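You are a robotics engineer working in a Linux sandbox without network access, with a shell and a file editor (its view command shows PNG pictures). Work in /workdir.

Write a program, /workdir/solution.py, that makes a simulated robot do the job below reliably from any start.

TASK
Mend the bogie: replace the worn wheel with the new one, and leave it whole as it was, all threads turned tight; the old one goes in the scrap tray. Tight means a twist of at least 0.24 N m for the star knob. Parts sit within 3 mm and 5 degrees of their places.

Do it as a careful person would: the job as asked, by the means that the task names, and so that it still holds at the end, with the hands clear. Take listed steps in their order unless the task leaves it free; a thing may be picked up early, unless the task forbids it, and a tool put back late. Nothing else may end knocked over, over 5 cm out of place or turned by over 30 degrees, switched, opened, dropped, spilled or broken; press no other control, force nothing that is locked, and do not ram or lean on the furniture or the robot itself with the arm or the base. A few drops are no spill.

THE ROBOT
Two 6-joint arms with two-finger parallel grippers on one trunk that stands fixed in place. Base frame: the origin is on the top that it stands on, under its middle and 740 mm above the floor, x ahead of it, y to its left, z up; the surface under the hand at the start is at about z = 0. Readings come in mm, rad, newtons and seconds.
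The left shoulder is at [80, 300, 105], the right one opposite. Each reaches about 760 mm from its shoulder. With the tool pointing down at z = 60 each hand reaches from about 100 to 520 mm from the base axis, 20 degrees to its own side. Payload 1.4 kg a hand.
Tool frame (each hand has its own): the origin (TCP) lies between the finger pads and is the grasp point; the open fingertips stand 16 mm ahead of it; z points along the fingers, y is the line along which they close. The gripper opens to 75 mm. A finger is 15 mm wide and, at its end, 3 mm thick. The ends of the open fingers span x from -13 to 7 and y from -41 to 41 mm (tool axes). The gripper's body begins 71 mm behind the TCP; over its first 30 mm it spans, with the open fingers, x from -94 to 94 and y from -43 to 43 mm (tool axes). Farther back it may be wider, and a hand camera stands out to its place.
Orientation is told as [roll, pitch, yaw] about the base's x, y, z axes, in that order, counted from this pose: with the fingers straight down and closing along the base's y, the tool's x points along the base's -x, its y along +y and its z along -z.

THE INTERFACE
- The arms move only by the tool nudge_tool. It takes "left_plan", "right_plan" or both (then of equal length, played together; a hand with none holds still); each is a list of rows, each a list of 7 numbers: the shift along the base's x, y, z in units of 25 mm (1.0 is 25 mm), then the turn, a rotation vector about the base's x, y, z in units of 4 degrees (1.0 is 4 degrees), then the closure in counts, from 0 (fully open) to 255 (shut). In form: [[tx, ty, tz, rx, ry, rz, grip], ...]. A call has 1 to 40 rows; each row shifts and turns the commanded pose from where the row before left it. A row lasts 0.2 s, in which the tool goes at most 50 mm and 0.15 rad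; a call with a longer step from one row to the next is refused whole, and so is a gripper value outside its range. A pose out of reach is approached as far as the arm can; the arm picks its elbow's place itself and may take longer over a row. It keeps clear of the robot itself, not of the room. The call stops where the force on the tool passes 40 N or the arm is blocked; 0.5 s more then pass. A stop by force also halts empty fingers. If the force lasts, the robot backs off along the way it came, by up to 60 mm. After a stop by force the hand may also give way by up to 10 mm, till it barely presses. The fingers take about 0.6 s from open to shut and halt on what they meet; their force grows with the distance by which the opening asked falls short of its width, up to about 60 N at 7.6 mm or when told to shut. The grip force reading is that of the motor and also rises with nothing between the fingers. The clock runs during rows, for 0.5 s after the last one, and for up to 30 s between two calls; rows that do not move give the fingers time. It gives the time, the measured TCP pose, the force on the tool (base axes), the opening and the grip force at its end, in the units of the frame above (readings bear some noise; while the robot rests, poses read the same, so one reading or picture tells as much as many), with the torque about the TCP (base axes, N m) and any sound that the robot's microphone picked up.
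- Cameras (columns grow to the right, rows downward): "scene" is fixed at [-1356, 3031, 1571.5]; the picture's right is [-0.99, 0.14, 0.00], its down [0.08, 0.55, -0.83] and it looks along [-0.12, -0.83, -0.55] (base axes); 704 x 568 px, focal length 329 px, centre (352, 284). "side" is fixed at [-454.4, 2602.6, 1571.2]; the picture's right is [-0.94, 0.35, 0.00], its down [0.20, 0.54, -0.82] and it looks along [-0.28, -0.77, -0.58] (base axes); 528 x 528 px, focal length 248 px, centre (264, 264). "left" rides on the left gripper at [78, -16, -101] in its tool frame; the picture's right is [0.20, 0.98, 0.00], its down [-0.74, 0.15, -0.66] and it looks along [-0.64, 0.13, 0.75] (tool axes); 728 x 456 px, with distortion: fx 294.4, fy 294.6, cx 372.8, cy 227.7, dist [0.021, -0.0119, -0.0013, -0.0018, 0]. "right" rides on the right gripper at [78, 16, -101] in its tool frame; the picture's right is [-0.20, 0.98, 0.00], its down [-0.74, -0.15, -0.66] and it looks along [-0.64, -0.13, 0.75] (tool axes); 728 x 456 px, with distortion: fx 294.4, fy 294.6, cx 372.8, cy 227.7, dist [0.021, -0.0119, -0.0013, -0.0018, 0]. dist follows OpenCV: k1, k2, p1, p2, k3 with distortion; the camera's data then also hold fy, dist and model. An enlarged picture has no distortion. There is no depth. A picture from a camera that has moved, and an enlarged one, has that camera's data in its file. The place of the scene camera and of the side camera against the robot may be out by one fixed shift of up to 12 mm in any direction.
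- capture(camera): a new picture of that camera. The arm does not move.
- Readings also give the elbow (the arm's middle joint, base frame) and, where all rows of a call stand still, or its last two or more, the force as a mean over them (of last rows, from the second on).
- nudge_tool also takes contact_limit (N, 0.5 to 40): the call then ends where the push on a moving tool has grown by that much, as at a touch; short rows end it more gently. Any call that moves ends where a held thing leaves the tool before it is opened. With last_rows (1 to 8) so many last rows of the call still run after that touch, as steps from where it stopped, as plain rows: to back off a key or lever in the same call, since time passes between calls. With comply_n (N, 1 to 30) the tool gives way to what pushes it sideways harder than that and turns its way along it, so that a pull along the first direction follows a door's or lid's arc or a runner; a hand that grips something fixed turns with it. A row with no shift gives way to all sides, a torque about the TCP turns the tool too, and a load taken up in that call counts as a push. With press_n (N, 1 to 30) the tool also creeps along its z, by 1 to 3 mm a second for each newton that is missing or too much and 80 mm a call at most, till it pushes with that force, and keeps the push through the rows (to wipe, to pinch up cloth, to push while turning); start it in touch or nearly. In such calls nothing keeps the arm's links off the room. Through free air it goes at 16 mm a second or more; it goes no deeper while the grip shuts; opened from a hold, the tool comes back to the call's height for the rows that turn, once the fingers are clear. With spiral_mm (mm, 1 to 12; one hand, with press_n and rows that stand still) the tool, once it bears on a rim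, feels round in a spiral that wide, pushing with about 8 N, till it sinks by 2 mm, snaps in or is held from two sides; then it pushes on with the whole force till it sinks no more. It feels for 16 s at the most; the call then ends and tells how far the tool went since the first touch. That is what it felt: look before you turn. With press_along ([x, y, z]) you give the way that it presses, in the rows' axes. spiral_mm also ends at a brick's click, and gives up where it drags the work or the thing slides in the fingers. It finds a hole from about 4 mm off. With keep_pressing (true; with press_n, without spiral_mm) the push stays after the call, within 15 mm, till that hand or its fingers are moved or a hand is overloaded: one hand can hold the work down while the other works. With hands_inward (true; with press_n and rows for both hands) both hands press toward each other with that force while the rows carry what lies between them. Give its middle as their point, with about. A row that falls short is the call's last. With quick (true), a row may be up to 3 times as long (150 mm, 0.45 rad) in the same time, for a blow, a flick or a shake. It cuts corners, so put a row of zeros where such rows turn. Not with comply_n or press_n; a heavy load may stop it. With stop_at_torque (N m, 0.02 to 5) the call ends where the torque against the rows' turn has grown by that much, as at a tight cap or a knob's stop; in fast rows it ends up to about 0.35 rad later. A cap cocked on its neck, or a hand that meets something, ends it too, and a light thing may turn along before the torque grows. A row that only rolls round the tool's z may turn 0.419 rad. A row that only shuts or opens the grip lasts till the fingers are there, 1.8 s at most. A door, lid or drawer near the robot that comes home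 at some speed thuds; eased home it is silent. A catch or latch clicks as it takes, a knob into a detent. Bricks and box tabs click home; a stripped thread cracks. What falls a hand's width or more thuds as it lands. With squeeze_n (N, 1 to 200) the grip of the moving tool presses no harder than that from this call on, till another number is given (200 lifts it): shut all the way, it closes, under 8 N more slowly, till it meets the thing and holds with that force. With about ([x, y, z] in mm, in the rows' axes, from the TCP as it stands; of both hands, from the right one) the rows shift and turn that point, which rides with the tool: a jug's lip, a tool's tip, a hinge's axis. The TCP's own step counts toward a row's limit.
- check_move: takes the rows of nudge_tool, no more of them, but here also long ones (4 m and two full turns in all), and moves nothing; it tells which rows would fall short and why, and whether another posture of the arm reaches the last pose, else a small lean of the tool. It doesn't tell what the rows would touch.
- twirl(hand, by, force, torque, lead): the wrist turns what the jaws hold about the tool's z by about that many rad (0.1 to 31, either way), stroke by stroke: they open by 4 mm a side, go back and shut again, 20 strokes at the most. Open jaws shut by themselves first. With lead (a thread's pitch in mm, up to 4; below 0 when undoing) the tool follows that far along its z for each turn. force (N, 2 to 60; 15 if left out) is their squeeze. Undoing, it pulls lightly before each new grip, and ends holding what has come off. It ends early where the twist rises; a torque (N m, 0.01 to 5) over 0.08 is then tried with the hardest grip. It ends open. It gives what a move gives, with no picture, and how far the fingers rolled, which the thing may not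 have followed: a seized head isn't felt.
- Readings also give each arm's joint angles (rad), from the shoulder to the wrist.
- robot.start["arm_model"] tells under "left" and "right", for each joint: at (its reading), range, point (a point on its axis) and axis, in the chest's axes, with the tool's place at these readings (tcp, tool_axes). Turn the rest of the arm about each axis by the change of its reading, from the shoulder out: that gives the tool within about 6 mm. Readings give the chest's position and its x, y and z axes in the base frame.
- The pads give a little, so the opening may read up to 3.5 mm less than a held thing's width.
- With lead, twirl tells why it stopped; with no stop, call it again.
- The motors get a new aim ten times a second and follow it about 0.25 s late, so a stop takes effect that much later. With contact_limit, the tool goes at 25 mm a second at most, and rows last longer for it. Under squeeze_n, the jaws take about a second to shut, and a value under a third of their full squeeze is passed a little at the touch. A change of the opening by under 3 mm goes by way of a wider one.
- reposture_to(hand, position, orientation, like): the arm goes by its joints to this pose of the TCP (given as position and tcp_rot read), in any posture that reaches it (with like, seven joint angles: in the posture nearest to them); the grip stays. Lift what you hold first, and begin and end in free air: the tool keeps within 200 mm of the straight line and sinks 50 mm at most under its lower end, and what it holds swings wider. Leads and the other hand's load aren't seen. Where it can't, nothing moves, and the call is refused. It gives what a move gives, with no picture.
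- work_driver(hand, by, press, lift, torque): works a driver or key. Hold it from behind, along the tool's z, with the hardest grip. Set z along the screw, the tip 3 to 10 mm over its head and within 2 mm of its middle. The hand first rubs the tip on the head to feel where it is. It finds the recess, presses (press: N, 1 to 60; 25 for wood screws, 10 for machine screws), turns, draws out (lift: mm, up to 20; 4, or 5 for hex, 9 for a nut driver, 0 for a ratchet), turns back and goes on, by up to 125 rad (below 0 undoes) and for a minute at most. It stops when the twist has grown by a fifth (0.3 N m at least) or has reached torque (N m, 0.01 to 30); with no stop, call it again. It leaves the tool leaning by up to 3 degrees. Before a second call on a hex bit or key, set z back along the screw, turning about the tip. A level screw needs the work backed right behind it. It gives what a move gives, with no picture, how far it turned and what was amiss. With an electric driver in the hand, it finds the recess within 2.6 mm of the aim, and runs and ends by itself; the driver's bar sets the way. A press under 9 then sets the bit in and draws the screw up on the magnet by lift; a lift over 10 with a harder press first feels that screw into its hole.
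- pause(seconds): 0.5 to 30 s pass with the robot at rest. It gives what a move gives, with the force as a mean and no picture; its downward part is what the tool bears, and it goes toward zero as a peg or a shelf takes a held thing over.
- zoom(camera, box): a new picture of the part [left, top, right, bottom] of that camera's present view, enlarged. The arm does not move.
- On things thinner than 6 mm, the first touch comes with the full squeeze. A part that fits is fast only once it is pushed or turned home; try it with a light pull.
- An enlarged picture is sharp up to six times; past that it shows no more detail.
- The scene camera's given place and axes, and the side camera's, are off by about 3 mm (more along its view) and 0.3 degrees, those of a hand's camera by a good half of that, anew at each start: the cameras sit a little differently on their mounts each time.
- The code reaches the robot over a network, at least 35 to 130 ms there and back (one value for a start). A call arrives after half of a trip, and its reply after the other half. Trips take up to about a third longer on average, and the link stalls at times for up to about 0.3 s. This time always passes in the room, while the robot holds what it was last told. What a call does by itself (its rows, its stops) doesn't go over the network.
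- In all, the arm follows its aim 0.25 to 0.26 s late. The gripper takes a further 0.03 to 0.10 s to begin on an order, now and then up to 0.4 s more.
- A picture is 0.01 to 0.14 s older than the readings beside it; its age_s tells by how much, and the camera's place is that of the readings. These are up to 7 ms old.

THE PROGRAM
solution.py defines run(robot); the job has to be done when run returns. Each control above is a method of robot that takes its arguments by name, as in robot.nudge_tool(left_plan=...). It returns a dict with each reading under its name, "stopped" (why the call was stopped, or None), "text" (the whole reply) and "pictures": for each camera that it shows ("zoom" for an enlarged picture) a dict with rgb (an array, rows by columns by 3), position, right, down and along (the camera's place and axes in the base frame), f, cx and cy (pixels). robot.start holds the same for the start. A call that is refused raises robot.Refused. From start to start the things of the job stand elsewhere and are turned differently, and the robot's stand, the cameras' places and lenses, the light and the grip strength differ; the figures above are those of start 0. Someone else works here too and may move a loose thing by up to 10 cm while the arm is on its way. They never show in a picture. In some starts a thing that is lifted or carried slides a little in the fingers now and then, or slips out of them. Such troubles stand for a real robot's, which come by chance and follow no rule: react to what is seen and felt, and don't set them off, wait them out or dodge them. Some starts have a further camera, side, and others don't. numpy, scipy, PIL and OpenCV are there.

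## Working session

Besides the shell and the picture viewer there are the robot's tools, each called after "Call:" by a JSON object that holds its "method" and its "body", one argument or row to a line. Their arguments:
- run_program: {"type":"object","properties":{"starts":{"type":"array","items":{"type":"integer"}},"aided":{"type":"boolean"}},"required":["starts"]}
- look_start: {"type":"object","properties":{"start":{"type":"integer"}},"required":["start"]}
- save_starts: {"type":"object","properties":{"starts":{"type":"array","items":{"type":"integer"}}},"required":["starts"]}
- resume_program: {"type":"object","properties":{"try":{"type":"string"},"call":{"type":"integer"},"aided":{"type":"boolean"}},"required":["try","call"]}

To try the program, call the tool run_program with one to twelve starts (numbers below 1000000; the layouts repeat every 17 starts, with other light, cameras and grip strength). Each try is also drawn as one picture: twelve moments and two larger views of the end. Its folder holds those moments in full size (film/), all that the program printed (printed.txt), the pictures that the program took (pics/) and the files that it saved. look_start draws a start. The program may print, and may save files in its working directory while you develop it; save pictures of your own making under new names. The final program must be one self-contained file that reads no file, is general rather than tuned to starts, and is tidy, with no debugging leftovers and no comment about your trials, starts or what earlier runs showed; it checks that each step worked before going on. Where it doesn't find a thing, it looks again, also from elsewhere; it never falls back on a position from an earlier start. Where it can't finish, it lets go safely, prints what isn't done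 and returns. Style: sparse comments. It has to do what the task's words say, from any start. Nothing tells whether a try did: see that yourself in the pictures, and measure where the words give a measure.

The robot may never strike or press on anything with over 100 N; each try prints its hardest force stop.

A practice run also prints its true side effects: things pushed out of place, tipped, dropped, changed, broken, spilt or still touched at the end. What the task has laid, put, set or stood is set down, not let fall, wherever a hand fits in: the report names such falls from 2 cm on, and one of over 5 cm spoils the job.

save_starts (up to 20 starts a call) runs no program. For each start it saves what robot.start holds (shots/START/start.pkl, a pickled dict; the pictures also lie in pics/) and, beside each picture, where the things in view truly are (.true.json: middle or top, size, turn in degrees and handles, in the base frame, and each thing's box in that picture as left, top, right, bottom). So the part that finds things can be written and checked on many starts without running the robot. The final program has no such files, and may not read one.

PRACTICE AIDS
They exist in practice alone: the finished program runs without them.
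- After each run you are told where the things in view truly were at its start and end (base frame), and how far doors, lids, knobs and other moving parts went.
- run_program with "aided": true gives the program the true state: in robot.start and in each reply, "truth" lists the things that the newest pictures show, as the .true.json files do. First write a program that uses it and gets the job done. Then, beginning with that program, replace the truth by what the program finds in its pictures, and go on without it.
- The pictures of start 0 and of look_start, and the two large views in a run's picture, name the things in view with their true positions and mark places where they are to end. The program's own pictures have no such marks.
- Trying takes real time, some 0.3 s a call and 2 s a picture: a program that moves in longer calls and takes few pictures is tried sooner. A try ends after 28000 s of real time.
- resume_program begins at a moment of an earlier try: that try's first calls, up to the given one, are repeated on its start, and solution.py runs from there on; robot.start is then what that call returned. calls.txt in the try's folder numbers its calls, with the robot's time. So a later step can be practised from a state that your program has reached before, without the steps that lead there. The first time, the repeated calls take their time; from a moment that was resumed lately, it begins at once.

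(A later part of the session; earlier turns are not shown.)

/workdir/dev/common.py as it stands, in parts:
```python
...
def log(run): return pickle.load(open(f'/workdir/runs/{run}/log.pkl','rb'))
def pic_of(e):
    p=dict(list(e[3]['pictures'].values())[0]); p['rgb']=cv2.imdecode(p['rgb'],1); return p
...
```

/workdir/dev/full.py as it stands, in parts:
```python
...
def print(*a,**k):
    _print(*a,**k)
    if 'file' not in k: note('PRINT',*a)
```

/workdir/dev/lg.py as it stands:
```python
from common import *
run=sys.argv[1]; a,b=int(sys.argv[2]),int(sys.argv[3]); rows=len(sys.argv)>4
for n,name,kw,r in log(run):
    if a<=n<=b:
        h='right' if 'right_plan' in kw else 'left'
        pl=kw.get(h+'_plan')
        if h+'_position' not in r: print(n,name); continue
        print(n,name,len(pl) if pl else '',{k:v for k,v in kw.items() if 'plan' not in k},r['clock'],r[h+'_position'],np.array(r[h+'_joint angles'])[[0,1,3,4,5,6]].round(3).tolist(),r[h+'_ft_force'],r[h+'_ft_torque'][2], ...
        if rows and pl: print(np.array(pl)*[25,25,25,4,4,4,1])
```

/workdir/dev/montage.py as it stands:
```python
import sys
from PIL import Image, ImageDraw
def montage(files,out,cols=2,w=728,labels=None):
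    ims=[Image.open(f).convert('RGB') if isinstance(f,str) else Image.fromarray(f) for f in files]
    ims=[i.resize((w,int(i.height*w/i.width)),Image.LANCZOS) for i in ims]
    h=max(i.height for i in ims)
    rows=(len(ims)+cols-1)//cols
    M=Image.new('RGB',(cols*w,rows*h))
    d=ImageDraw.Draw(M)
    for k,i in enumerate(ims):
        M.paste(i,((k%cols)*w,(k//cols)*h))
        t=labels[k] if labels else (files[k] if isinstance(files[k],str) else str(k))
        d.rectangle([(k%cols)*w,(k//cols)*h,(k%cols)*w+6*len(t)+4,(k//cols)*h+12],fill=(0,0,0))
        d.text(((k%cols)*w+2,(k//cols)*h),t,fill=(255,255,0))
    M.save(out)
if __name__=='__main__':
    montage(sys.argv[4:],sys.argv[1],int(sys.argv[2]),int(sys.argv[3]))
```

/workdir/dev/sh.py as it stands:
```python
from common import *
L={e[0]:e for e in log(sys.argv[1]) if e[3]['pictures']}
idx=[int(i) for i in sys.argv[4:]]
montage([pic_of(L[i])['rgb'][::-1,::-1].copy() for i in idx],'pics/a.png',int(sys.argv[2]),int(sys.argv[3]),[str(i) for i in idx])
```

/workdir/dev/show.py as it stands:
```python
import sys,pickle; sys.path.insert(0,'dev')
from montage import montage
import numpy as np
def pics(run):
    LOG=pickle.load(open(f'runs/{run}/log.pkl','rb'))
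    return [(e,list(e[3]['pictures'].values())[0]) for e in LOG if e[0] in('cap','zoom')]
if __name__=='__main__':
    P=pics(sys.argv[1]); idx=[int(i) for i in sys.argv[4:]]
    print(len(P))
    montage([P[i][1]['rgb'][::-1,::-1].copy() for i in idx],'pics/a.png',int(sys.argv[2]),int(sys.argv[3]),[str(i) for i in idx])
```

View /workdir/pics/a.png

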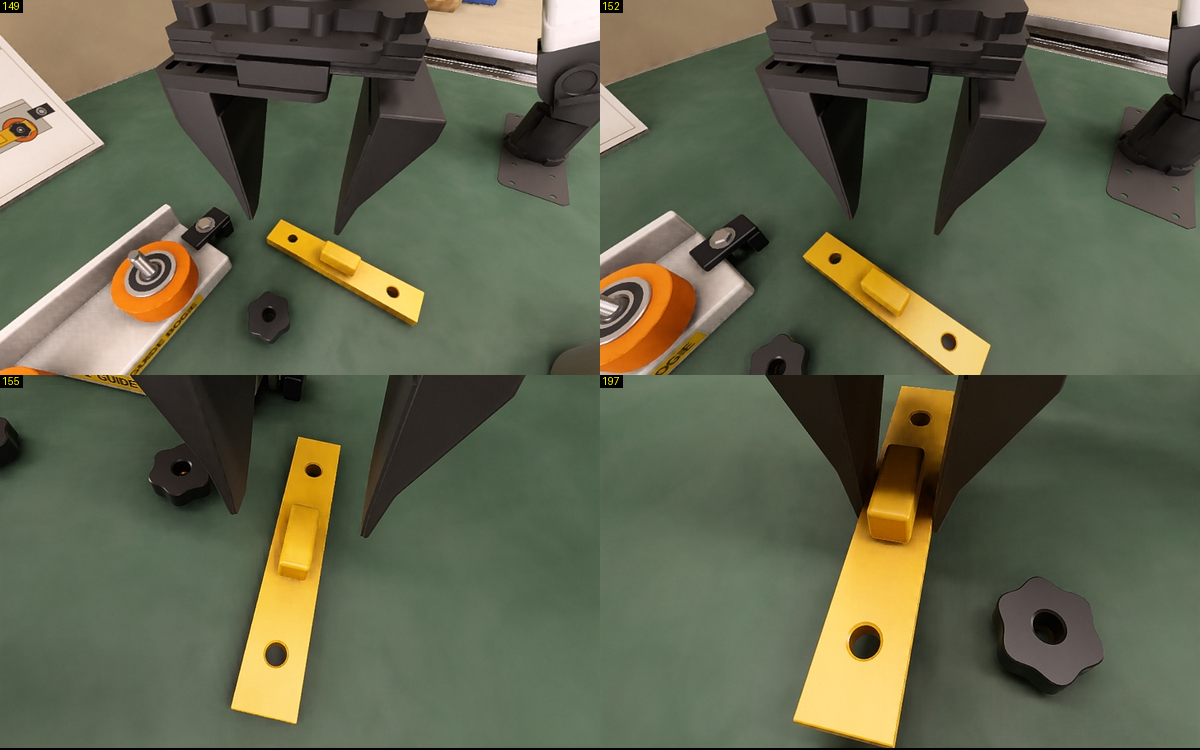

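```bash
cd /workdir; for r in 57 63 64 65 66 70; do echo == $r; cut -c1-200 runs/032_start$r/printed.txt; done; awk '$1>=225' runs/032_start62/trace.txt | grep -v ' look \|settle\|line_up\|turn ' | cut -c1-200 | head -90
```

```text
== 57
DROPPED right knob 46 [272.  89.  89.] 0
Trying again: the right knob isn't in the fingers.
Trying again: the right knob has turned in the fingers.
DROPPED new wheel 226 [156. -94.  39.] 0
Trying again: the new wheel isn't in the fingers.
DROPPED new wheel 251 [139. -89.  40.] 0
Trying again: the new wheel isn't in the fingers.
DROPPED new wheel 291 [291.  82.  93.] 0
Trying again: the new wheel isn't in the fingers.
done
real 1667 cpu 216
== 63
DROPPED worn wheel 102 [308. 197.  90.] 0
Trying again: the worn wheel isn't in the fingers.
DROPPED worn wheel 133 [213. 192.  43.] 0
Trying again: the worn wheel isn't in the fingers.
DROPPED guard 220 [241.  75.  91.] 0
Trying again: the guard isn't in the fingers.
DROPPED guard 238 [194.  58.  81.] 0
Trying again: the guard isn't in the fingers.
done
real 1447 cpu 137
== 64
DROPPED new wheel 140 [222. 102.  90.] 0
Trying again: the new wheel isn't in the fingers.
DROPPED new wheel 156 [153.  41.  38.] 0
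Trying again: the new wheel isn't in the fingers.
DROPPED left knob 227 [212. 198.  90.] 0
Trying again: the left knob isn't in the fingers.
Trying again: a place is out of the arm's reach.
Trying again: a place is out of the arm's reach.
Trying again: a place is out of the arm's reach.
Trying again: a place is out of the arm's reach.
FAILED a place is out of the arm's reach 284
real 1107 cpu 157
== 65
DROPPED right knob 45 [223. 172.  41.] 0
Trying again: the right knob isn't in the fingers.
Trying again: the right knob has turned in the fingers.
DROPPED left knob 278 [281. 375.  45.] 0
Trying again: the left knob isn't in the fingers.
Trying again: the left knob doesn't come down.
Trying again: the left knob doesn't come down.
Trying again: the left knob doesn't come down.
Trying again: the left knob doesn't come down.
DROPPED left knob 367 [129. 573.  46.] 0
FAILED the left knob isn't in the fingers 367
real 1588 cpu 366
== 66
DROPPED guard 88 [217. 125.  43.] 0
Trying again: the guard isn't in the fingers.
Trying again: the fingers don't get round the guard.
Trying again: the guard doesn't come free.
Trying again: the right hand can't get to where the guard is or has to go.
DROPPED new wheel 269 [307. 157.  91.] 0
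Trying again: the new wheel isn't in the fingers.
DROPPED new wheel 291 [209.  86.  68.] 0
Trying again: the new wheel isn't in the fingers.
DROPPED guard 345 [238.  87.  91.] 0
Trying again: the guard isn't in the fingers.
Trying again: the guard has turned in the fingers.
Trying again: the guard doesn't come free.
  [463] stopped in row 3 (left hand): the force on the tool passed its limit at 40 N (the readings are from after the stop)
done
real 2086 cpu 272
== 70
DROPPED worn wheel 128 [652.  87.  54.] 0
Trying again: the worn wheel isn't in the fingers.
FAILED the worn wheel isn't to be found 193
real 802 cpu 98
227   confirm left knob True (0.74, 0.91, 1) [267.8 402.8  17.4] yaw -2.8 tilt 2.2 [([255.0, 403.0, 25.0], 2.0, 0)]
231 PRINT DROPPED left knob 231 [299. 326.  94.] 0
231 PRINT Trying again: the left knob isn't in the fingers.
233   find left knob True (0.61, 0.95, 6) [297.1 369.3  16.5] yaw 38.9 tilt 89.8 [([292.0, 378.0, 17.0], -45.0, 90)] 87
236   find left knob False (0.32, 0.54, 6) [297.1 369.3  16.5] yaw 38.9 tilt 89.8 [([292.0, 378.0, 17.0], -45.0, 90)] 90
239   find left knob True (0.54, 0.73, 6) [297.5 370.6  15.6] yaw 32.8 tilt 85.6 [([292.0, 378.0, 17.0], -45.0, 90)] 93
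242   confirm left knob True (0.3, 0.41, 3) [298.4 369.6  15.3] yaw 33.8 tilt 86.0 [([292.0, 378.0, 17.0], -45.0, 90)]
247   confirm left knob True (0.73, 0.95, 1) [297.2 365.4  52.5] yaw 35.3 tilt 88.9 [([293.0, 374.0, 52.0], -46.0, 87)]
251   confirm left knob True (0.37, 0.67, 1) [266.6 393.3  18.5] yaw 54.5 tilt 48.0 [([256.0, 398.0, 23.0], 53.0, 47)]
254   confirm left knob False (0.1, 0.26, 3) [269.9 395.7   9.3] yaw 54.8 tilt 46.9 [([260.0, 397.0, 9.0], 32.0, 0)]
257   find left knob False (0.23, 0.61, 6) [269.9 395.7   9.3] yaw 54.8 tilt 46.9 [([260.0, 397.0, 9.0], 32.0, 0)] 104
260   find left knob True (0.52, 0.75, 6) [270.9 404.7   4.5] yaw 87.6 tilt 34.4 [([260.0, 397.0, 9.0], 32.0, 0)] 106
263   confirm left knob False (0.19, 0.33, 3) [270.9 404.7   4.5] yaw 87.6 tilt 34.4 [([260.0, 397.0, 9.0], 32.0, 0)]
264   find left knob False (0.43, 0.66, 3) [270.9 404.7   4.5] yaw 87.6 tilt 34.4 [([260.0, 397.0, 9.0], 32.0, 0)] 109
266   find left knob False (0.25, 0.63, 3) [270.9 404.7   4.5] yaw 87.6 tilt 34.4 [([260.0, 397.0, 9.0], 32.0, 0)] 111
268   find left knob False (0.29, 0.97, 3) [270.9 404.7   4.5] yaw 87.6 tilt 34.4 [([260.0, 397.0, 9.0], 32.0, 0)] 112
270   find left knob True (0.76, 0.9, 3) [191.9  92.2   2.1] yaw 142.9 tilt 0.2 [([205.0, 87.0, 9.0], -90.0, 0)] 113
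273   confirm left knob True (0.79, 0.89, 3) [190.5  91.1   3.3] yaw 144.9 tilt 0.8 [([205.0, 87.0, 9.0], -90.0, 0)]
278   confirm left knob True (0.8, 0.88, 1) [190.5  90.3  14.3] yaw 144.6 tilt 1.7 [([204.0, 88.0, 21.0], -91.0, 0)]
282 PRINT DROPPED left knob 282 [318. 293.  89.] 0
282 PRINT Trying again: the left knob isn't in the fingers.
284   find left knob False (0.13, 0.4, 6) [318.  293.1  64.1] yaw -94.0 tilt 0.7 [] 124
286   find left knob False (0.16, 0.36, 6) [318.  293.1  64.1] yaw -94.0 tilt 0.7 [] 128
288   find left knob False (0.37, 0.98, 6) [318.  293.1  64.1] yaw -94.0 tilt 0.7 [] 132
290   find left knob False (0.41, 0.79, 6) [318.  293.1  64.1] yaw -94.0 tilt 0.7 [] 140
292   find left knob False (0.04, 0.13, 6) [318.  293.1  64.1] yaw -94.0 tilt 0.7 [] 145
294   find left knob False (0.0, 0.0, 100) [318.  293.1  64.1] yaw -94.0 tilt 0.7 [] 148
296   find left knob True (0.74, 0.9, 6) [272.2 396.5   1.7] yaw -95.1 tilt 2.4 [([260.0, 397.0, 9.0], 32.0, 0)] 156
299   find left knob False (0.4, 0.93, 6) [272.2 396.5   1.7] yaw -95.1 tilt 2.4 [([260.0, 397.0, 9.0], 32.0, 0)] 159
302   find left knob True (0.67, 0.88, 6) [273.2 396.8   1. ] yaw -92.3 tilt 1.3 [([260.0, 397.0, 9.0], 32.0, 0)] 162
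305   confirm left knob True (0.56, 0.71, 3) [272.9 397.1   0.2] yaw -93.0 tilt 1.0 [([260.0, 397.0, 9.0], 32.0, 0)]
310   confirm left knob True (0.67, 0.85, 1) [271.9 397.3  16.2] yaw -93.2 tilt 2.2 [([259.0, 398.0, 24.0], 32.0, 0)]
314   confirm left knob True (0.81, 0.9, 1) [316.4 293.7  80.9] yaw -90.8 tilt 1.4 [([311.0, 298.0, 89.0], 34.0, 2)]
329   confirm left knob True (0.81, 0.9, 1) [315.8 293.5  81.4] yaw -91.0 tilt 1.7 [([310.0, 298.0, 90.0], 34.0, 2)]
332   confirm left knob True (0.81, 0.9, 1) [315.1 293.6  81.5] yaw -90.9 tilt 1.9 [([309.0, 298.0, 90.0], 34.0, 2)]
333   eased 21 [ 0.3 -0.3 -7.3  1.1  1.3 -0. ] [-2.3  3.7  0.9]
336   confirm left knob True (0.73, 0.94, 3) [314.4 293.3  69.5] yaw -91.7 tilt 0.7 [([309.0, 298.0, 78.0], 33.0, 0)]
336 STEP fit the right knob
339   confirm right knob False (0.0, 0.0, 3) [220.4 123.6   1.7] yaw -62.1 tilt 1.4 []
340   find right knob False (0.03, 0.2, 3) [220.4 123.6   1.7] yaw -62.1 tilt 1.4 [] 173
342   find right knob False (0.02, 0.17, 3) [220.4 123.6   1.7] yaw -62.1 tilt 1.4 [] 174
344   find right knob False (0.0, 0.08, 3) [220.4 123.6   1.7] yaw -62.1 tilt 1.4 [] 175
346   find right knob False (0.09, 0.36, 3) [220.4 123.6   1.7] yaw -62.1 tilt 1.4 [] 176
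348   find right knob False (0.0, 0.0, 3) [220.4 123.6   1.7] yaw -62.1 tilt 1.4 [] 177
350   find right knob False (0.0, 0.0, 8) [220.4 123.6   1.7] yaw -62.1 tilt 1.4 [] 177
352   find right knob False (0.11, 0.35, 3) [220.4 123.6   1.7] yaw -62.1 tilt 1.4 [] 178
354   find right knob False (0.04, 0.33, 3) [220.4 123.6   1.7] yaw -62.1 tilt 1.4 [] 180
356   find right knob False (0.1, 0.32, 3) [220.4 123.6   1.7] yaw -62.1 tilt 1.4 [] 181
358   find right knob False (0.15, 0.67, 3) [220.4 123.6   1.7] yaw -62.1 tilt 1.4 [] 182
360   find right knob False (0.01, 0.24, 3) [220.4 123.6   1.7] yaw -62.1 tilt 1.4 [] 183
362   find right knob False (0.06, 0.53, 3) [220.4 123.6   1.7] yaw -62.1 tilt 1.4 [] 184
375   find right knob False (0.14, 0.48, 6) [220.4 123.6   1.7] yaw -62.1 tilt 1.4 [] 192
377   find right knob False (0.37, 0.67, 6) [220.4 123.6   1.7] yaw -62.1 tilt 1.4 [] 198
379   find right knob False (0.0, 0.0, 16) [220.4 123.6   1.7] yaw -62.1 tilt 1.4 [] 199
381   find right knob False (0.0, 0.03, 6) [220.4 123.6   1.7] yaw -62.1 tilt 1.4 [] 201
383   find right knob False (0.0, 0.01, 6) [220.4 123.6   1.7] yaw -62.1 tilt 1.4 [] 203
385   find right knob False (0.0, 0.0, 2) [220.4 123.6   1.7] yaw -62.1 tilt 1.4 [] 203
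387   find right knob False (0.0, 0.0, 2) [220.4 123.6   1.7] yaw -62.1 tilt 1.4 [] 203
389   find right knob False (0.0, 0.0, 16) [220.4 123.6   1.7] yaw -62.1 tilt 1.4 [] 204
391   find right knob False (0.0, 0.0, 30) [220.4 123.6   1.7] yaw -62.1 tilt 1.4 [] 205
393   find right knob False (0.1, 0.28, 6) [220.4 123.6   1.7] yaw -62.1 tilt 1.4 [] 209
395   find right knob False (0.0, 0.0, 44) [220.4 123.6   1.7] yaw -62.1 tilt 1.4 [] 211
397   find right knob False (0.12, 0.46, 6) [220.4 123.6   1.7] yaw -62.1 tilt 1.4 [] 216
399   find right knob False (0.35, 0.83, 6) [220.4 123.6   1.7] yaw -62.1 tilt 1.4 [] 223
401   find right knob False (0.0, 0.12, 6) [220.4 123.6   1.7] yaw -62.1 tilt 1.4 [] 225
403   find right knob False (0.13, 0.56, 6) [220.4 123.6   1.7] yaw -62.1 tilt 1.4 [] 227
405   find right knob False (0.38, 0.74, 6) [220.4 123.6   1.7] yaw -62.1 tilt 1.4 [] 233
407   find right knob False (0.03, 0.67, 6) [220.4 123.6   1.7] yaw -62.1 tilt 1.4 [] 235
409   find right knob False (0.0, 0.0, 100) [220.4 123.6   1.7] yaw -62.1 tilt 1.4 [] 239
411   find right knob False (0.41, 0.87, 6) [220.4 123.6   1.7] yaw -62.1 tilt 1.4 [] 244
413   find right knob False (0.08, 0.25, 6) [220.4 123.6   1.7] yaw -62.1 tilt 1.4 [] 250
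415   find right knob False (0.17, 0.5, 6) [220.4 123.6   1.7] yaw -62.1 tilt 1.4 [] 257
417   find right knob False (0.15, 0.8, 6) [220.4 123.6   1.7] yaw -62.1 tilt 1.4 [] 261
419   find right knob False (0.11, 0.86, 6) [220.4 123.6   1.7] yaw -62.1 tilt 1.4 [] 267
421   find right knob False (0.05, 0.55, 6) [220.4 123.6   1.7] yaw -62.1 tilt 1.4 [] 272
421 PRINT FAILED the right knob isn't to be found 421
421 PRINT real 1477 cpu 272
```

```bash
cd /workdir; export OMP_NUM_THREADS=1; cat > dev/tr.py <<'EOF'
from common import *
run,name=sys.argv[1:3]; last=None
for n,nm,kw,r in log(run):
    if r['pictures']:
        t=[(t['name'],t['centre'],t['yaw'],t['tilt']) for t in r.get('truth',[]) if 'centre' in t and name in t['name']]
        if t and t!=last: print(n,t)
        last=t or last
EOF
python3 dev/tr.py 032_start62 knob | awk '$1>=250' | cut -c1-200 | head -40; python3 dev/sh.py 032_start62 3 500 257 260 264 284 288 290 299 405 411
```

```text
251 [('star knob', [256.0, 398.0, 23.0], 53.0, 47)]
254 [('star knob', [260.0, 397.0, 9.0], 32.0, 0)]
270 [('star knob', [260.0, 397.0, 9.0], 32.0, 0), ('star knob', [205.0, 87.0, 9.0], -90.0, 0)]
273 [('star knob', [205.0, 87.0, 9.0], -90.0, 0)]
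278 [('star knob', [204.0, 88.0, 21.0], -91.0, 0)]
284 [('star knob', [260.0, 397.0, 9.0], 32.0, 0), ('star knob', [27.0, 54.0, 16.0], 60.0, 90)]
290 [('star knob', [27.0, 54.0, 16.0], 60.0, 90)]
294 [('star knob', [260.0, 397.0, 9.0], 32.0, 0), ('star knob', [27.0, 54.0, 16.0], 60.0, 90)]
305 [('star knob', [260.0, 397.0, 9.0], 32.0, 0)]
310 [('star knob', [259.0, 398.0, 24.0], 32.0, 0)]
314 [('star knob', [311.0, 298.0, 89.0], 34.0, 2)]
329 [('star knob', [310.0, 298.0, 90.0], 34.0, 2)]
332 [('star knob', [309.0, 298.0, 90.0], 34.0, 2)]
336 [('star knob', [309.0, 298.0, 78.0], 33.0, 0)]
348 [('star knob', [27.0, 54.0, 16.0], 60.0, 90)]
352 [('star knob', [309.0, 298.0, 78.0], 33.0, 0)]
356 [('star knob', [309.0, 298.0, 78.0], 33.0, 0), ('star knob', [27.0, 54.0, 16.0], 60.0, 90)]
358 [('star knob', [27.0, 54.0, 16.0], 60.0, 90)]
360 [('star knob', [309.0, 298.0, 78.0], 33.0, 0)]
370 [('star knob', [309.0, 298.0, 78.0], 33.0, 0), ('star knob', [27.0, 54.0, 16.0], 60.0, 90)]
372 [('star knob', [309.0, 298.0, 78.0], 33.0, 0)]
377 [('star knob', [309.0, 298.0, 78.0], 33.0, 0), ('star knob', [27.0, 54.0, 16.0], 60.0, 90)]
379 [('star knob', [309.0, 298.0, 78.0], 33.0, 0)]
381 [('star knob', [309.0, 298.0, 78.0], 33.0, 0), ('star knob', [27.0, 54.0, 16.0], 60.0, 90)]
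385 [('star knob', [309.0, 298.0, 78.0], 33.0, 0)]
391 [('star knob', [309.0, 298.0, 78.0], 33.0, 0), ('star knob', [27.0, 54.0, 16.0], 60.0, 90)]
395 [('star knob', [309.0, 298.0, 78.0], 33.0, 0)]
407 [('star knob', [309.0, 298.0, 78.0], 33.0, 0), ('star knob', [27.0, 54.0, 16.0], 60.0, 90)]
409 [('star knob', [309.0, 298.0, 78.0], 33.0, 0)]
415 [('star knob', [309.0, 298.0, 78.0], 33.0, 0), ('star knob', [27.0, 54.0, 16.0], 60.0, 90)]
419 [('star knob', [309.0, 298.0, 78.0], 33.0, 0)]
```

View /workdir/pics/a.png

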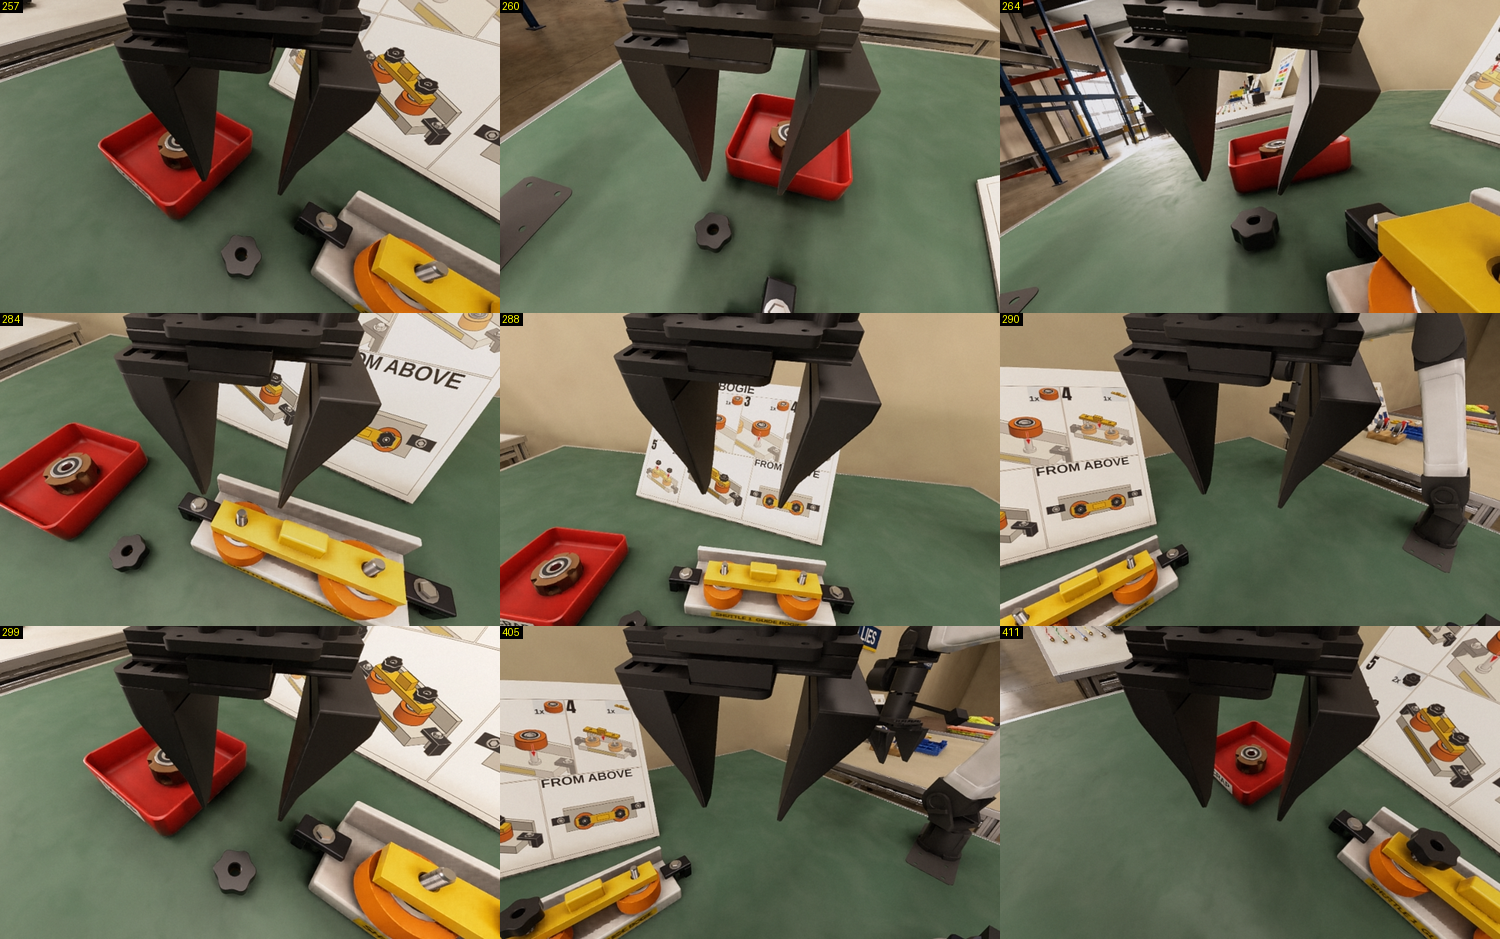

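```bash
cd /workdir; export OMP_NUM_THREADS=1; cat dev/t31.py; cat > dev/t37.py <<'EOF'
from common import *
def tone(rgb):
    rgb=np.float32(rgb); log=np.log(cv2.GaussianBlur(rgb,(0,0),1.0)+10)
    t=np.dstack([log[...,0]-log[...,1],log[...,2]-log[...,1],log.max(2)])
    green=(t[...,0]+t[...,1]<-0.25)&(t[...,0]<-0.06)&(t[...,2]>4.2)
    return t+np.float32([-0.3,-0.22,0])-np.median(t[green],axis=0)
L={e[0]:e for e in log('032_start62') if e[3]['pictures']}
for n,pts in {257:[(230,250),(252,262),(240,272),(340,275),(330,265),(400,240),(380,230)],299:[(222,240),(247,250)],260:[(205,228),(222,238)]}.items():
    t=tone(pic_of(L[n])['rgb'][::-1,::-1].copy())
    for x,y in pts: print(n,x,y,t[int(y*1.456),int(x*1.456)])
EOF
python3 dev/t37.py; ls /tmp/replay; tail -n 2 /tmp/replay_*.txt
```

```text
from common import *
PAL=np.array([(0,160,0),(200,200,200),(0,0,0),(255,255,0),(255,128,0),(120,70,20),(255,0,0)],float)
ims=[]
run=sys.argv[1]
L={e[0]:e for e in log(run) if e[3]['pictures']}
for i in map(int,sys.argv[2:]):
    v=View(pic_of(L[i])); ims+=[cv2.imread(f'runs/{run}/o{i:03}.jpg')[...,::-1].copy(),(v.classes@PAL).astype('u1')[::-1,::-1].copy()]
montage(ims,'pics/a.png',2,728,[str(i//2) for i in range(len(ims))])
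257 230 250 [-0.07 -0.06 -0.17]
257 252 262 [-0.07 -0.07 -0.13]
257 240 272 [-0.09 -0.07 -0.08]
257 340 275 [-0.05 -0.11  0.45]
257 330 265 [-0.07 -0.09  0.53]
257 400 240 [ 0.17 -1.33  0.62]
257 380 230 [-0.05 -0.11 -0.01]
299 222 240 [-0.08 -0.08 -0.21]
299 247 250 [-0.08 -0.07 -0.18]
260 205 228 [-0.06 -0.06 -0.49]
260 222 238 [-0.06 -0.06 -0.28]
032_start55
032_start56
==> /tmp/replay_032_start55.txt <==

==> /tmp/replay_032_start56.txt <==
```

```bash
cd /workdir; f(){ awk "\$1>=$2 && \$1<=$3" runs/032_start$1/trace.txt | grep -v ' look \|line_up\|turn ' | cut -c1-200; }; f 64 227 290; echo; f 65 278 367; echo; f 61 108 130
```

```text
227 PRINT DROPPED left knob 227 [212. 198.  90.] 0
227 PRINT Trying again: the left knob isn't in the fingers.
229   find left knob False (0.18, 0.62, 6) [211.6 198.3  60. ] yaw 4.3 tilt 0.2 [] 76
231   find left knob False (0.31, 0.95, 6) [211.6 198.3  60. ] yaw 4.3 tilt 0.2 [] 89
233   find left knob True (0.47, 0.9, 6) [617.9 374.3   3.5] yaw 11.6 tilt 25.8 [] 92
236   find left knob False (0.0, 0.0, 30) [617.9 374.3   3.5] yaw 11.6 tilt 25.8 [] 94
239   find left knob False (0.0, 0.0, 30) [617.9 374.3   3.5] yaw 11.6 tilt 25.8 [] 95
242   find left knob False (0.0, 0.0, 44) [617.9 374.3   3.5] yaw 11.6 tilt 25.8 [] 98
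244   find left knob False (0.35, 1.0, 6) [617.9 374.3   3.5] yaw 11.6 tilt 25.8 [] 105
246   find left knob False (0.2, 0.81, 6) [617.9 374.3   3.5] yaw 11.6 tilt 25.8 [] 108
248   find left knob False (0.0, 0.0, 72) [617.9 374.3   3.5] yaw 11.6 tilt 25.8 [] 110
250   find left knob False (0.0, 0.0, 58) [617.9 374.3   3.5] yaw 11.6 tilt 25.8 [] 112
252   find left knob False (0.14, 1.0, 6) [617.9 374.3   3.5] yaw 11.6 tilt 25.8 [] 117
254   find left knob True (0.51, 1.0, 6) [216.2 153.8   6.3] yaw 95.9 tilt 38.2 [] 127
257   find left knob False (0.04, 0.18, 6) [216.2 153.8   6.3] yaw 95.9 tilt 38.2 [] 129
260   find left knob False (0.03, 0.28, 6) [216.2 153.8   6.3] yaw 95.9 tilt 38.2 [] 130
263   find left knob False (0.01, 0.16, 6) [216.2 153.8   6.3] yaw 95.9 tilt 38.2 [] 131
265   find left knob True (0.63, 0.73, 6) [ 71.2 182.5  20.1] yaw -158.6 tilt 93.2 [([59.0, 189.0, 18.0], 120.0, 98)] 140
268   find left knob False (0.27, 0.44, 6) [ 71.2 182.5  20.1] yaw -158.6 tilt 93.2 [([59.0, 189.0, 18.0], 120.0, 98)] 143
271   find left knob False (0.24, 0.42, 6) [ 71.2 182.5  20.1] yaw -158.6 tilt 93.2 [([59.0, 189.0, 18.0], 120.0, 98)] 144
274   find left knob True (0.6, 0.68, 6) [ 65.5 181.8   4.2] yaw 173.1 tilt 32.6 [([59.0, 189.0, 18.0], 120.0, 98)] 147
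275 PRINT Trying again: a place is out of the arm's reach.
277   find left knob True (0.62, 0.7, 3) [ 66.5 181.    4.3] yaw 172.4 tilt 32.7 [([59.0, 189.0, 18.0], 120.0, 98)] 149
278 PRINT Trying again: a place is out of the arm's reach.
279   find left knob True (0.58, 0.65, 3) [ 65.9 181.7   4.3] yaw 164.2 tilt 32.7 [([59.0, 189.0, 18.0], 120.0, 98)] 151
280 PRINT Trying again: a place is out of the arm's reach.
281   find left knob True (0.58, 0.67, 3) [ 66.8 181.    4.3] yaw 171.9 tilt 32.8 [([59.0, 189.0, 18.0], 120.0, 98)] 154
282 PRINT Trying again: a place is out of the arm's reach.
283   find left knob True (0.61, 0.69, 3) [ 67.  181.2   4.4] yaw 172.4 tilt 32.9 [([59.0, 189.0, 18.0], 120.0, 98)] 156
284 PRINT FAILED a place is out of the arm's reach 284
284 PRINT real 1107 cpu 157

278 PRINT DROPPED left knob 278 [281. 375.  45.] 0
278 PRINT Trying again: the left knob isn't in the fingers.
280   find left knob False (0.37, 0.66, 6) [280.5 374.5   0.1] yaw -19.0 tilt 1.0 [([255.0, 397.0, 9.0], 80.0, 180)] 281
282   find left knob False (0.44, 0.89, 6) [280.5 374.5   0.1] yaw -19.0 tilt 1.0 [([255.0, 397.0, 9.0], 80.0, 180)] 285
284   find left knob False (0.32, 0.95, 6) [280.5 374.5   0.1] yaw -19.0 tilt 1.0 [([255.0, 397.0, 9.0], 80.0, 180)] 292
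286   find left knob False (0.45, 0.63, 6) [280.5 374.5   0.1] yaw -19.0 tilt 1.0 [([255.0, 397.0, 9.0], 80.0, 180)] 299
288   find left knob False (0.36, 0.82, 6) [280.5 374.5   0.1] yaw -19.0 tilt 1.0 [([255.0, 397.0, 9.0], 80.0, 180)] 303
290   find left knob False (0.11, 0.82, 6) [280.5 374.5   0.1] yaw -19.0 tilt 1.0 [([255.0, 397.0, 9.0], 80.0, 180)] 306
292   find left knob True (0.67, 0.96, 6) [260.4 400.8  17.9] yaw 141.3 tilt 176.8 [([255.0, 397.0, 9.0], 80.0, 180)] 315
295   find left knob False (0.41, 0.94, 6) [260.4 400.8  17.9] yaw 141.3 tilt 176.8 [([255.0, 397.0, 9.0], 80.0, 180)] 318
298   find left knob True (0.54, 0.81, 6) [260.2 400.6  19.1] yaw 138.6 tilt 179.5 [([255.0, 397.0, 9.0], 80.0, 180)] 322
301   confirm left knob True (0.58, 0.78, 3) [260.5 401.2  18.1] yaw 139.1 tilt 179.5 [([255.0, 397.0, 9.0], 80.0, 180)]
306   confirm left knob True (0.39, 0.54, 1) [260.5 401.7  32.4] yaw 138.3 tilt 179.5 [([255.0, 396.0, 23.0], 80.0, 180)]
309   confirm left knob True (0.34, 0.56, 1) [214.2 418.6  29.8] yaw -58.8 tilt 89.1 [([214.0, 405.0, 29.0], -148.0, 88)]
312   confirm left knob False (0.0, 0.09, 3) [215.1 419.9  22.5] yaw -58.4 tilt 89.4 [([228.0, 380.0, 9.0], -124.0, 180)]
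315   find left knob True (0.48, 0.8, 6) [232.5 385.5  20.5] yaw 113.8 tilt 177.9 [([228.0, 380.0, 9.0], -124.0, 180)] 333
318   confirm left knob True (0.38, 0.51, 3) [231.7 385.8  19.1] yaw 113.2 tilt 178.3 [([228.0, 380.0, 9.0], -124.0, 180)]
323   confirm left knob True (0.32, 0.44, 1) [233.5 386.2  33.7] yaw 114.8 tilt 178.2 [([229.0, 381.0, 24.0], -124.0, 180)]
326   confirm left knob True (0.25, 0.4, 1) [214.2 417.5  28.8] yaw -59.7 tilt 87.7 [([214.0, 404.0, 26.0], 31.0, 88)]
329   confirm left knob False (0.15, 0.32, 3) [215.  419.2  22.6] yaw -59.3 tilt 88.0 [([220.0, 409.0, 17.0], 38.0, 90)]
332   find left knob True (0.52, 0.74, 6) [217.5 419.7  23.2] yaw -53.9 tilt 89.8 [([220.0, 409.0, 17.0], 38.0, 90)] 349
335   confirm left knob True (0.78, 0.94, 3) [218.5 423.2  17.5] yaw -54.7 tilt 90.3 [([220.0, 409.0, 17.0], 38.0, 90)]
340   confirm left knob True (0.79, 0.98, 1) [218.4 422.9  32.5] yaw -54.4 tilt 90.7 [([220.0, 409.0, 32.0], 38.0, 90)]
343   confirm left knob True (0.88, 0.93, 1) [216.7 412.3  15.9] yaw -8.6 tilt 27.2 [([213.0, 403.0, 23.0], 0.0, 28)]
344 PRINT Trying again: the left knob doesn't come down.
346   confirm left knob True (0.92, 0.98, 1) [217.8 414.6  19.9] yaw -8.5 tilt 27.0 [([214.0, 405.0, 27.0], 0.0, 27)]
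349   confirm left knob True (0.82, 0.9, 1) [190.6 455.5  20.2] yaw -38.0 tilt 30.3 [([184.0, 444.0, 25.0], -29.0, 31)]
350 PRINT Trying again: the left knob doesn't come down.
352   confirm left knob True (0.87, 0.95, 1) [190.5 456.4  20.8] yaw -38.3 tilt 31.4 [([184.0, 445.0, 25.0], -29.0, 32)]
355   confirm left knob True (0.86, 0.93, 1) [188.9 514.7  17.8] yaw -7.9 tilt 27.2 [([182.0, 504.0, 23.0], 0.0, 28)]
356 PRINT Trying again: the left knob doesn't come down.
358   confirm left knob True (0.91, 0.98, 1) [189.  517.9  19.9] yaw -7.6 tilt 27.4 [([183.0, 507.0, 25.0], 0.0, 28)]
361   confirm left knob True (0.91, 0.98, 1) [156.4 549.7  18.8] yaw 21.9 tilt 26.8 [([150.0, 539.0, 24.0], 29.0, 27)]
362 PRINT Trying again: the left knob doesn't come down.
364   confirm left knob True (0.92, 1.0, 1) [156.8 553.5  21.2] yaw 22.3 tilt 26.7 [([150.0, 543.0, 25.0], 30.0, 27)]
367 PRINT DROPPED left knob 367 [129. 573.  46.] 0
367 PRINT FAILED the left knob isn't in the fingers 367
367 PRINT real 1588 cpu 366

110 PRINT DROPPED worn wheel 110 [261. 279.  67.] 0
110 PRINT Trying again: the worn wheel isn't in the fingers.
112   find worn wheel True (0.59, 0.72, 16) [200.9 339.5  27.9] yaw -168.3 tilt 87.8 [([191.0, 345.0, 26.0], -109.0, 90)] 36
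115   find worn wheel True (0.54, 0.65, 16) [177.2 347.3  29.3] yaw -99.9 tilt 85.5 [([191.0, 345.0, 26.0], -109.0, 90)] 40
118   confirm worn wheel True (0.52, 0.61, 1) [177.4 349.6  27.1] yaw -121.3 tilt 86.7 [([191.0, 345.0, 26.0], -109.0, 90)]
119 PRINT Trying again: the left hand can't get to where the worn wheel is or has to go.
121   find worn wheel True (0.55, 0.67, 3) [178.8 349.1  26. ] yaw -81.9 tilt 86.4 [([191.0, 345.0, 26.0], -109.0, 90)] 42
121 PRINT Trying again: the left hand can't get to where the worn wheel is or has to go.
122   find worn wheel True (0.56, 0.68, 3) [179.1 348.9  25.8] yaw -70.6 tilt 86.2 [([191.0, 345.0, 26.0], -109.0, 90)] 43
122 PRINT Trying again: the left hand can't get to where the worn wheel is or has to go.
123   find worn wheel True (0.57, 0.69, 3) [178.9 348.9  26.8] yaw -110.5 tilt 86.1 [([191.0, 345.0, 26.0], -109.0, 90)] 44
124 PRINT Trying again: the left hand can't get to where the worn wheel is or has to go.
125   find worn wheel True (0.54, 0.65, 3) [178.7 348.6  27.4] yaw -146.8 tilt 86.2 [([191.0, 345.0, 26.0], -109.0, 90)] 45
126 PRINT FAILED the left hand can't get to where the worn wheel is or has to go 126
126 PRINT real 535 cpu 45
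```

```bash
cd /workdir; export OMP_NUM_THREADS=1; for r in runs/031_* runs/032_*; do awk -v r=$r '/DROPPED|held thing left/{d=$0; f=1} f&&/find|confirm/&&/\[\(/{s=$0; sub(/.*tilt [0-9.]+ /,"",s); sub(/ [0-9]+$/,"",s); print substr(r,6), substr(d,index(d,"PRINT")+6,55), "->", s; f=0}' $r/trace.txt; done; python3 dev/lg.py 032_start65 341 350 r; ls /tmp/replay
```

```text
031_start42 DROPPED right knob 46 [289. 178.  42.] 0.0 -> [([297.0, 159.0, 9.0], -30.0, 0)]
031_start42 DROPPED new wheel 246 [327.  90. 106.] 0.71 -> [([-29.0, -116.0, 26.0], -150.0, 90)]
031_start44 DROPPED right knob 52 [180. 104.  23.] 0.0 -> [([177.0, 108.0, 9.0], -101.0, 0)]
031_start44 DROPPED new wheel 130 [189.  11.  40.] 0.0 -> [([158.0, -15.0, 13.0], -108.0, 0)]
031_start44 DROPPED left knob 189 [254. 187. 103.] 0.86 -> [([97.0, 247.0, 9.0], -3.0, 0)]
031_start47 DROPPED right knob 64 [213.  98. 104.] 0.87 -> [([144.0, 92.0, 9.0], -26.0, 0)]
031_start47 DROPPED new wheel 160 [176.  27.  58.] 0.77 -> [([164.0, 28.0, 13.0], -144.0, 0)]
031_start47 DROPPED new wheel 182 [168.  11.  77.] 0.0 -> [([158.0, 18.0, 13.0], -119.0, 0)]
031_start48 DROPPED right knob 44 [250. 175.  49.] 0.0 -> [([264.0, 152.0, 9.0], -37.0, 0)]
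031_start48 DROPPED worn wheel 106 [320. 440.  60.] 0.0 -> [([243.0, 416.0, 13.0], 108.0, 0)]
031_start48 DROPPED worn wheel 125 [226. 437.  92.] 0.09 -> [([220.0, 414.0, 13.0], 134.0, 0)]
031_start52 DROPPED guard 94 [258. 229.  90.] 0.0 -> [([259.0, 250.0, 65.0], -90.0, 0)]
031_start52 DROPPED worn wheel 125 [264. 375.  74.] 0.01 -> [([244.0, 444.0, 23.0], 61.0, 148)]
031_start52 DROPPED worn wheel 165 [266. 246. 117.] 0.81 -> [([194.0, 263.0, 13.0], 14.0, 0)]
031_start52   [585] stopped in row 17 (left hand): the held thing l -> [([259.0, 202.0, 70.0], -110.0, 0)]
031_start52   [823] stopped in row 17 (left hand): the held thing l -> [([259.0, 298.0, 70.0], -143.0, 0)]
031_start53 DROPPED right knob 56 [350. 180.  41.] 0.0 -> [([359.0, 172.0, 9.0], -173.0, 0)]
031_start53 DROPPED guard 188 [407.  88.  93.] 0.0 -> [([374.0, 163.0, 13.0], 146.0, 180)]
031_start54 DROPPED left knob 79 [263. 194.  71.] 0.08 -> [([265.0, 183.0, 9.0], -59.0, 180)]
031_start54 DROPPED guard 120 [241.  30.  61.] 0.0 -> [([229.0, 19.0, 11.0], 159.0, 111)]
031_start58 DROPPED guard 89 [272.  76. 130.] 0.76 -> [([217.0, 132.0, 11.0], -34.0, 111)]
032_start55   [147] stopped in row 9 (left hand): the held thing le -> [([207.0, 3.0, 13.0], -178.0, 0)]
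032_start56 DROPPED right knob 52 [217.  92.  75.] 0 -> [([148.0, 80.0, 9.0], 3.0, 0)]
032_start56 DROPPED guard 107 [237.  85.  91.] 0 -> [([205.0, 124.0, 11.0], -111.0, 111)]
032_start57 DROPPED right knob 46 [272.  89.  89.] 0 -> [([262.0, 93.0, 9.0], 35.0, 180)]
032_start57 DROPPED new wheel 226 [156. -94.  39.] 0 -> [([185.0, -90.0, 13.0], 32.0, 0)]
032_start57 DROPPED new wheel 251 [139. -89.  40.] 0 -> [([172.0, -93.0, 13.0], 29.0, 0)]
032_start57 DROPPED new wheel 291 [291.  82.  93.] 0 -> [([248.0, 50.0, 13.0], 113.0, 0)]
032_start59 DROPPED new wheel 146 [243.  42.  42.] 0 -> [([214.0, 9.0, 13.0], -49.0, 0)]
032_start59 DROPPED new wheel 162 [232.  33.  42.] 0 -> [([216.0, 6.0, 13.0], -49.0, 0)]
032_start59 DROPPED new wheel 178 [207.   9.  45.] 0 -> [([215.0, 6.0, 13.0], -49.0, 0)]
032_start59 DROPPED guard 226 [357. 137.  90.] 0 -> [([323.0, 170.0, 13.0], -142.0, 0)]
032_start60 DROPPED right knob 50 [183. 121.  42.] 0 -> [([191.0, 169.0, 9.0], 159.0, 180)]
032_start60 DROPPED right knob 102 [170. 131.  65.] 0 -> [([185.0, 218.0, 16.0], 138.0, 57)]
032_start60 DROPPED left knob 135 [181. 131.  43.] 0 -> [([187.0, 134.0, 9.0], -79.0, 0)]
032_start60 DROPPED guard 152 [232.  24.  12.] 0 -> [([236.0, 15.0, 15.0], -180.0, 0)]
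032_start60   [180] stopped in row 6 (left hand): the held thing le -> [([154.0, 203.0, 13.0], -48.0, 0)]
032_start61 DROPPED worn wheel 110 [261. 279.  67.] 0 -> [([191.0, 345.0, 26.0], -109.0, 90)]
032_start62 DROPPED worn wheel 108 [331. 469.  57.] 0 -> [([314.0, 425.0, 13.0], -47.0, 0)]
032_start62 DROPPED new wheel 154 [304. 196.  92.] 0 -> [([278.0, 33.0, 13.0], -15.0, 180)]
032_start62 DROPPED left knob 231 [299. 326.  94.] 0 -> [([292.0, 378.0, 17.0], -45.0, 90)]
032_start62 DROPPED left knob 282 [318. 293.  89.] 0 -> [([260.0, 397.0, 9.0], 32.0, 0)]
032_start63 DROPPED worn wheel 102 [308. 197.  90.] 0 -> [([309.0, 199.0, 38.0], -90.0, 0), ([310.0, 155.0, 47.0], -77.0, 54)]
032_start63 DROPPED worn wheel 133 [213. 192.  43.] 0 -> [([183.0, 157.0, 13.0], -17.0, 0)]
032_start63 DROPPED guard 220 [241.  75.  91.] 0 -> [([229.0, 24.0, 11.0], 172.0, 111)]
032_start63 DROPPED guard 238 [194.  58.  81.] 0 -> [([214.0, 45.0, 13.0], -175.0, 90)]
032_start64 DROPPED new wheel 140 [222. 102.  90.] 0 -> [([127.0, 30.0, 13.0], 72.0, 180)]
032_start64 DROPPED new wheel 156 [153.  41.  38.] 0 -> [([127.0, 30.0, 13.0], 72.0, 180)]
032_start64 DROPPED left knob 227 [212. 198.  90.] 0 -> [([59.0, 189.0, 18.0], 120.0, 98)]
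032_start65 DROPPED right knob 45 [223. 172.  41.] 0 -> [([249.0, 216.0, 9.0], 30.0, 180)]
032_start65 DROPPED left knob 278 [281. 375.  45.] 0 -> [([255.0, 397.0, 9.0], 80.0, 180)]
032_start66 DROPPED guard 88 [217. 125.  43.] 0 -> [([253.0, 154.0, 13.0], -104.0, 90)]
032_start66 DROPPED new wheel 269 [307. 157.  91.] 0 -> [([214.0, 108.0, 26.0], 11.0, 90)]
032_start66 DROPPED new wheel 291 [209.  86.  68.] 0 -> [([201.0, 153.0, 13.0], 26.0, 0)]
032_start66 DROPPED guard 345 [238.  87.  91.] 0 -> [([209.0, 41.0, 13.0], 31.0, 0)]
032_start70 DROPPED worn wheel 128 [652.  87.  54.] 0 -> [([681.0, 90.0, 17.0], -15.0, 180)]
341 check_move
342 nudge_tool 19 {'quick': False} 925.4 [222.4, 394.6, 39.4] [-1.201, 0.34, 2.243, 1.187, 0.976, 0.716] [0.8, 0.1, 1.4] -0.03 32.8 
[[ -3.18  -1.42  -6.72  -0.38   0.92   0.05 255.  ]
 [  0.     0.     0.     0.     0.     0.   255.  ]
 [  0.08  -1.14   2.61  -7.33   1.16  -0.82 255.  ]
 [ -0.03  -0.4    0.57  -6.12  -0.15  -0.37 255.  ]
 [  0.1   -0.23   0.52  -6.01  -0.95  -0.2  255.  ]
 [  0.15   0.01   0.35  -4.32  -1.33   0.04 255.  ]
 [  0.15   0.01   0.35  -4.32  -1.33   0.04 255.  ]
 [  0.2    0.21   0.25  -3.98  -2.1    0.32 255.  ]
 [  0.2    0.21   0.25  -3.98  -2.1    0.32 255.  ]
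 [  0.2    0.4    0.14  -3.53  -2.78   0.65 255.  ]
 [  0.2    0.4    0.14  -3.53  -2.78   0.65 255.  ]
 [ -1.23  -1.85  -3.7   -3.01  -3.29   1.03 255.  ]
 [ -1.23  -1.85  -3.7   -3.01  -3.29   1.03 255.  ]
 [  0.26   0.07  -0.09  -3.6   -5.6    2.11 255.  ]
 [  0.21   0.18  -0.18  -2.88  -5.92   2.57 255.  ]
 [  0.18   1.26   0.49  -1.51  -4.07   1.98 255.  ]
 [  0.     0.     0.     0.     0.     0.   255.  ]
 [  0.    -0.    -0.     0.    -0.    -0.   255.  ]
 [  0.    -0.    -0.     0.    -0.    -0.   255.  ]]
343 zoom
344 nudge_tool 5 {} 927.3 [222.8, 394.9, 38.5] [-1.197, 0.351, 2.238, 1.19, 0.976, 0.717] [-1.5, 3.1, 17.1] -0.37 32.8 
[[ -0.26  -1.66  -5.66  -0.12   0.94  -0.08 255.  ]
 [  1.19   0.21  -3.23  -0.18  -0.19   0.23 255.  ]
 [  0.51   0.1   -3.7   -0.1    0.02   0.07 255.  ]
 [  0.31   0.07  -2.83  -0.06   0.04   0.03 255.  ]
 [  0.1    0.02  -0.94  -0.02   0.01   0.01 255.  ]]
345 nudge_tool 2 {} 928.3 [223.6, 397.0, 43.9] [-1.197, 0.339, 2.222, 1.213, 0.977, 0.719] [-1.4, -0.5, -2.3] 0.02 32.8 
[[  0.13   7.48  27.61   1.54  -0.08  -0.68 255.  ]
 [ -0.02  -0.05   1.52  -0.     0.     0.   255.  ]]
346 zoom
347 check_move
348 nudge_tool 13 {'quick': False} 934.9 [193.9, 436.8, 47.2] [-1.143, 0.562, 1.861, 1.477, 1.244, 0.279] [-2.9, -3.7, 1.4] -0.03 32.8 
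[[  0.48   1.27  23.67   0.29  -0.04   0.04 255.  ]
 [  0.     0.     0.     0.     0.     0.   255.  ]
 [ -6.58   3.16  -3.36  -0.08   0.12  -6.48 255.  ]
 [ -5.12   6.54   1.41   0.66  -0.59  -4.92 255.  ]
 [ -5.19   6.36   0.42   1.11  -1.32  -4.94 255.  ]
 [ -5.17   6.39   0.38   0.92  -1.34  -4.99 255.  ]
 [ -3.75   5.1    4.87   3.76  -2.96  -3.74 255.  ]
 [ -4.13   4.29   0.2    2.05  -2.09  -3.82 255.  ]
 [ -2.74   3.15  -0.38   1.26  -1.02  -2.57 255.  ]
 [  0.     0.     0.     0.     0.     0.   255.  ]
 [  2.58   2.33 -20.88  -3.98   4.53   1.32 255.  ]
 [ -0.22  -0.7   -7.78  -2.85   2.54  -0.11 255.  ]
 [ -0.11  -0.31  -2.62  -0.94   0.85  -0.05 255.  ]]
349 zoom
350 nudge_tool 5 {} 936.8 [195.3, 439.4, 43.3] [-1.133, 0.627, 1.817, 1.511, 1.264, 0.319] [-1.3, -1.5, 10.8] -0.11 32.8 
[[ -1.96  -3.72 -11.08  -0.53   0.58   0.03 255.  ]
 [  4.16   8.84  -3.98   0.86   0.04  -0.07 255.  ]
 [  0.12   0.01  -4.69  -0.78   0.82  -0.03 255.  ]
 [  0.08  -0.09  -3.65  -0.54   0.6   -0.01 255.  ]
 [  0.02  -0.04  -1.22  -0.18   0.2   -0.   255.  ]]
032_start55
032_start56
```

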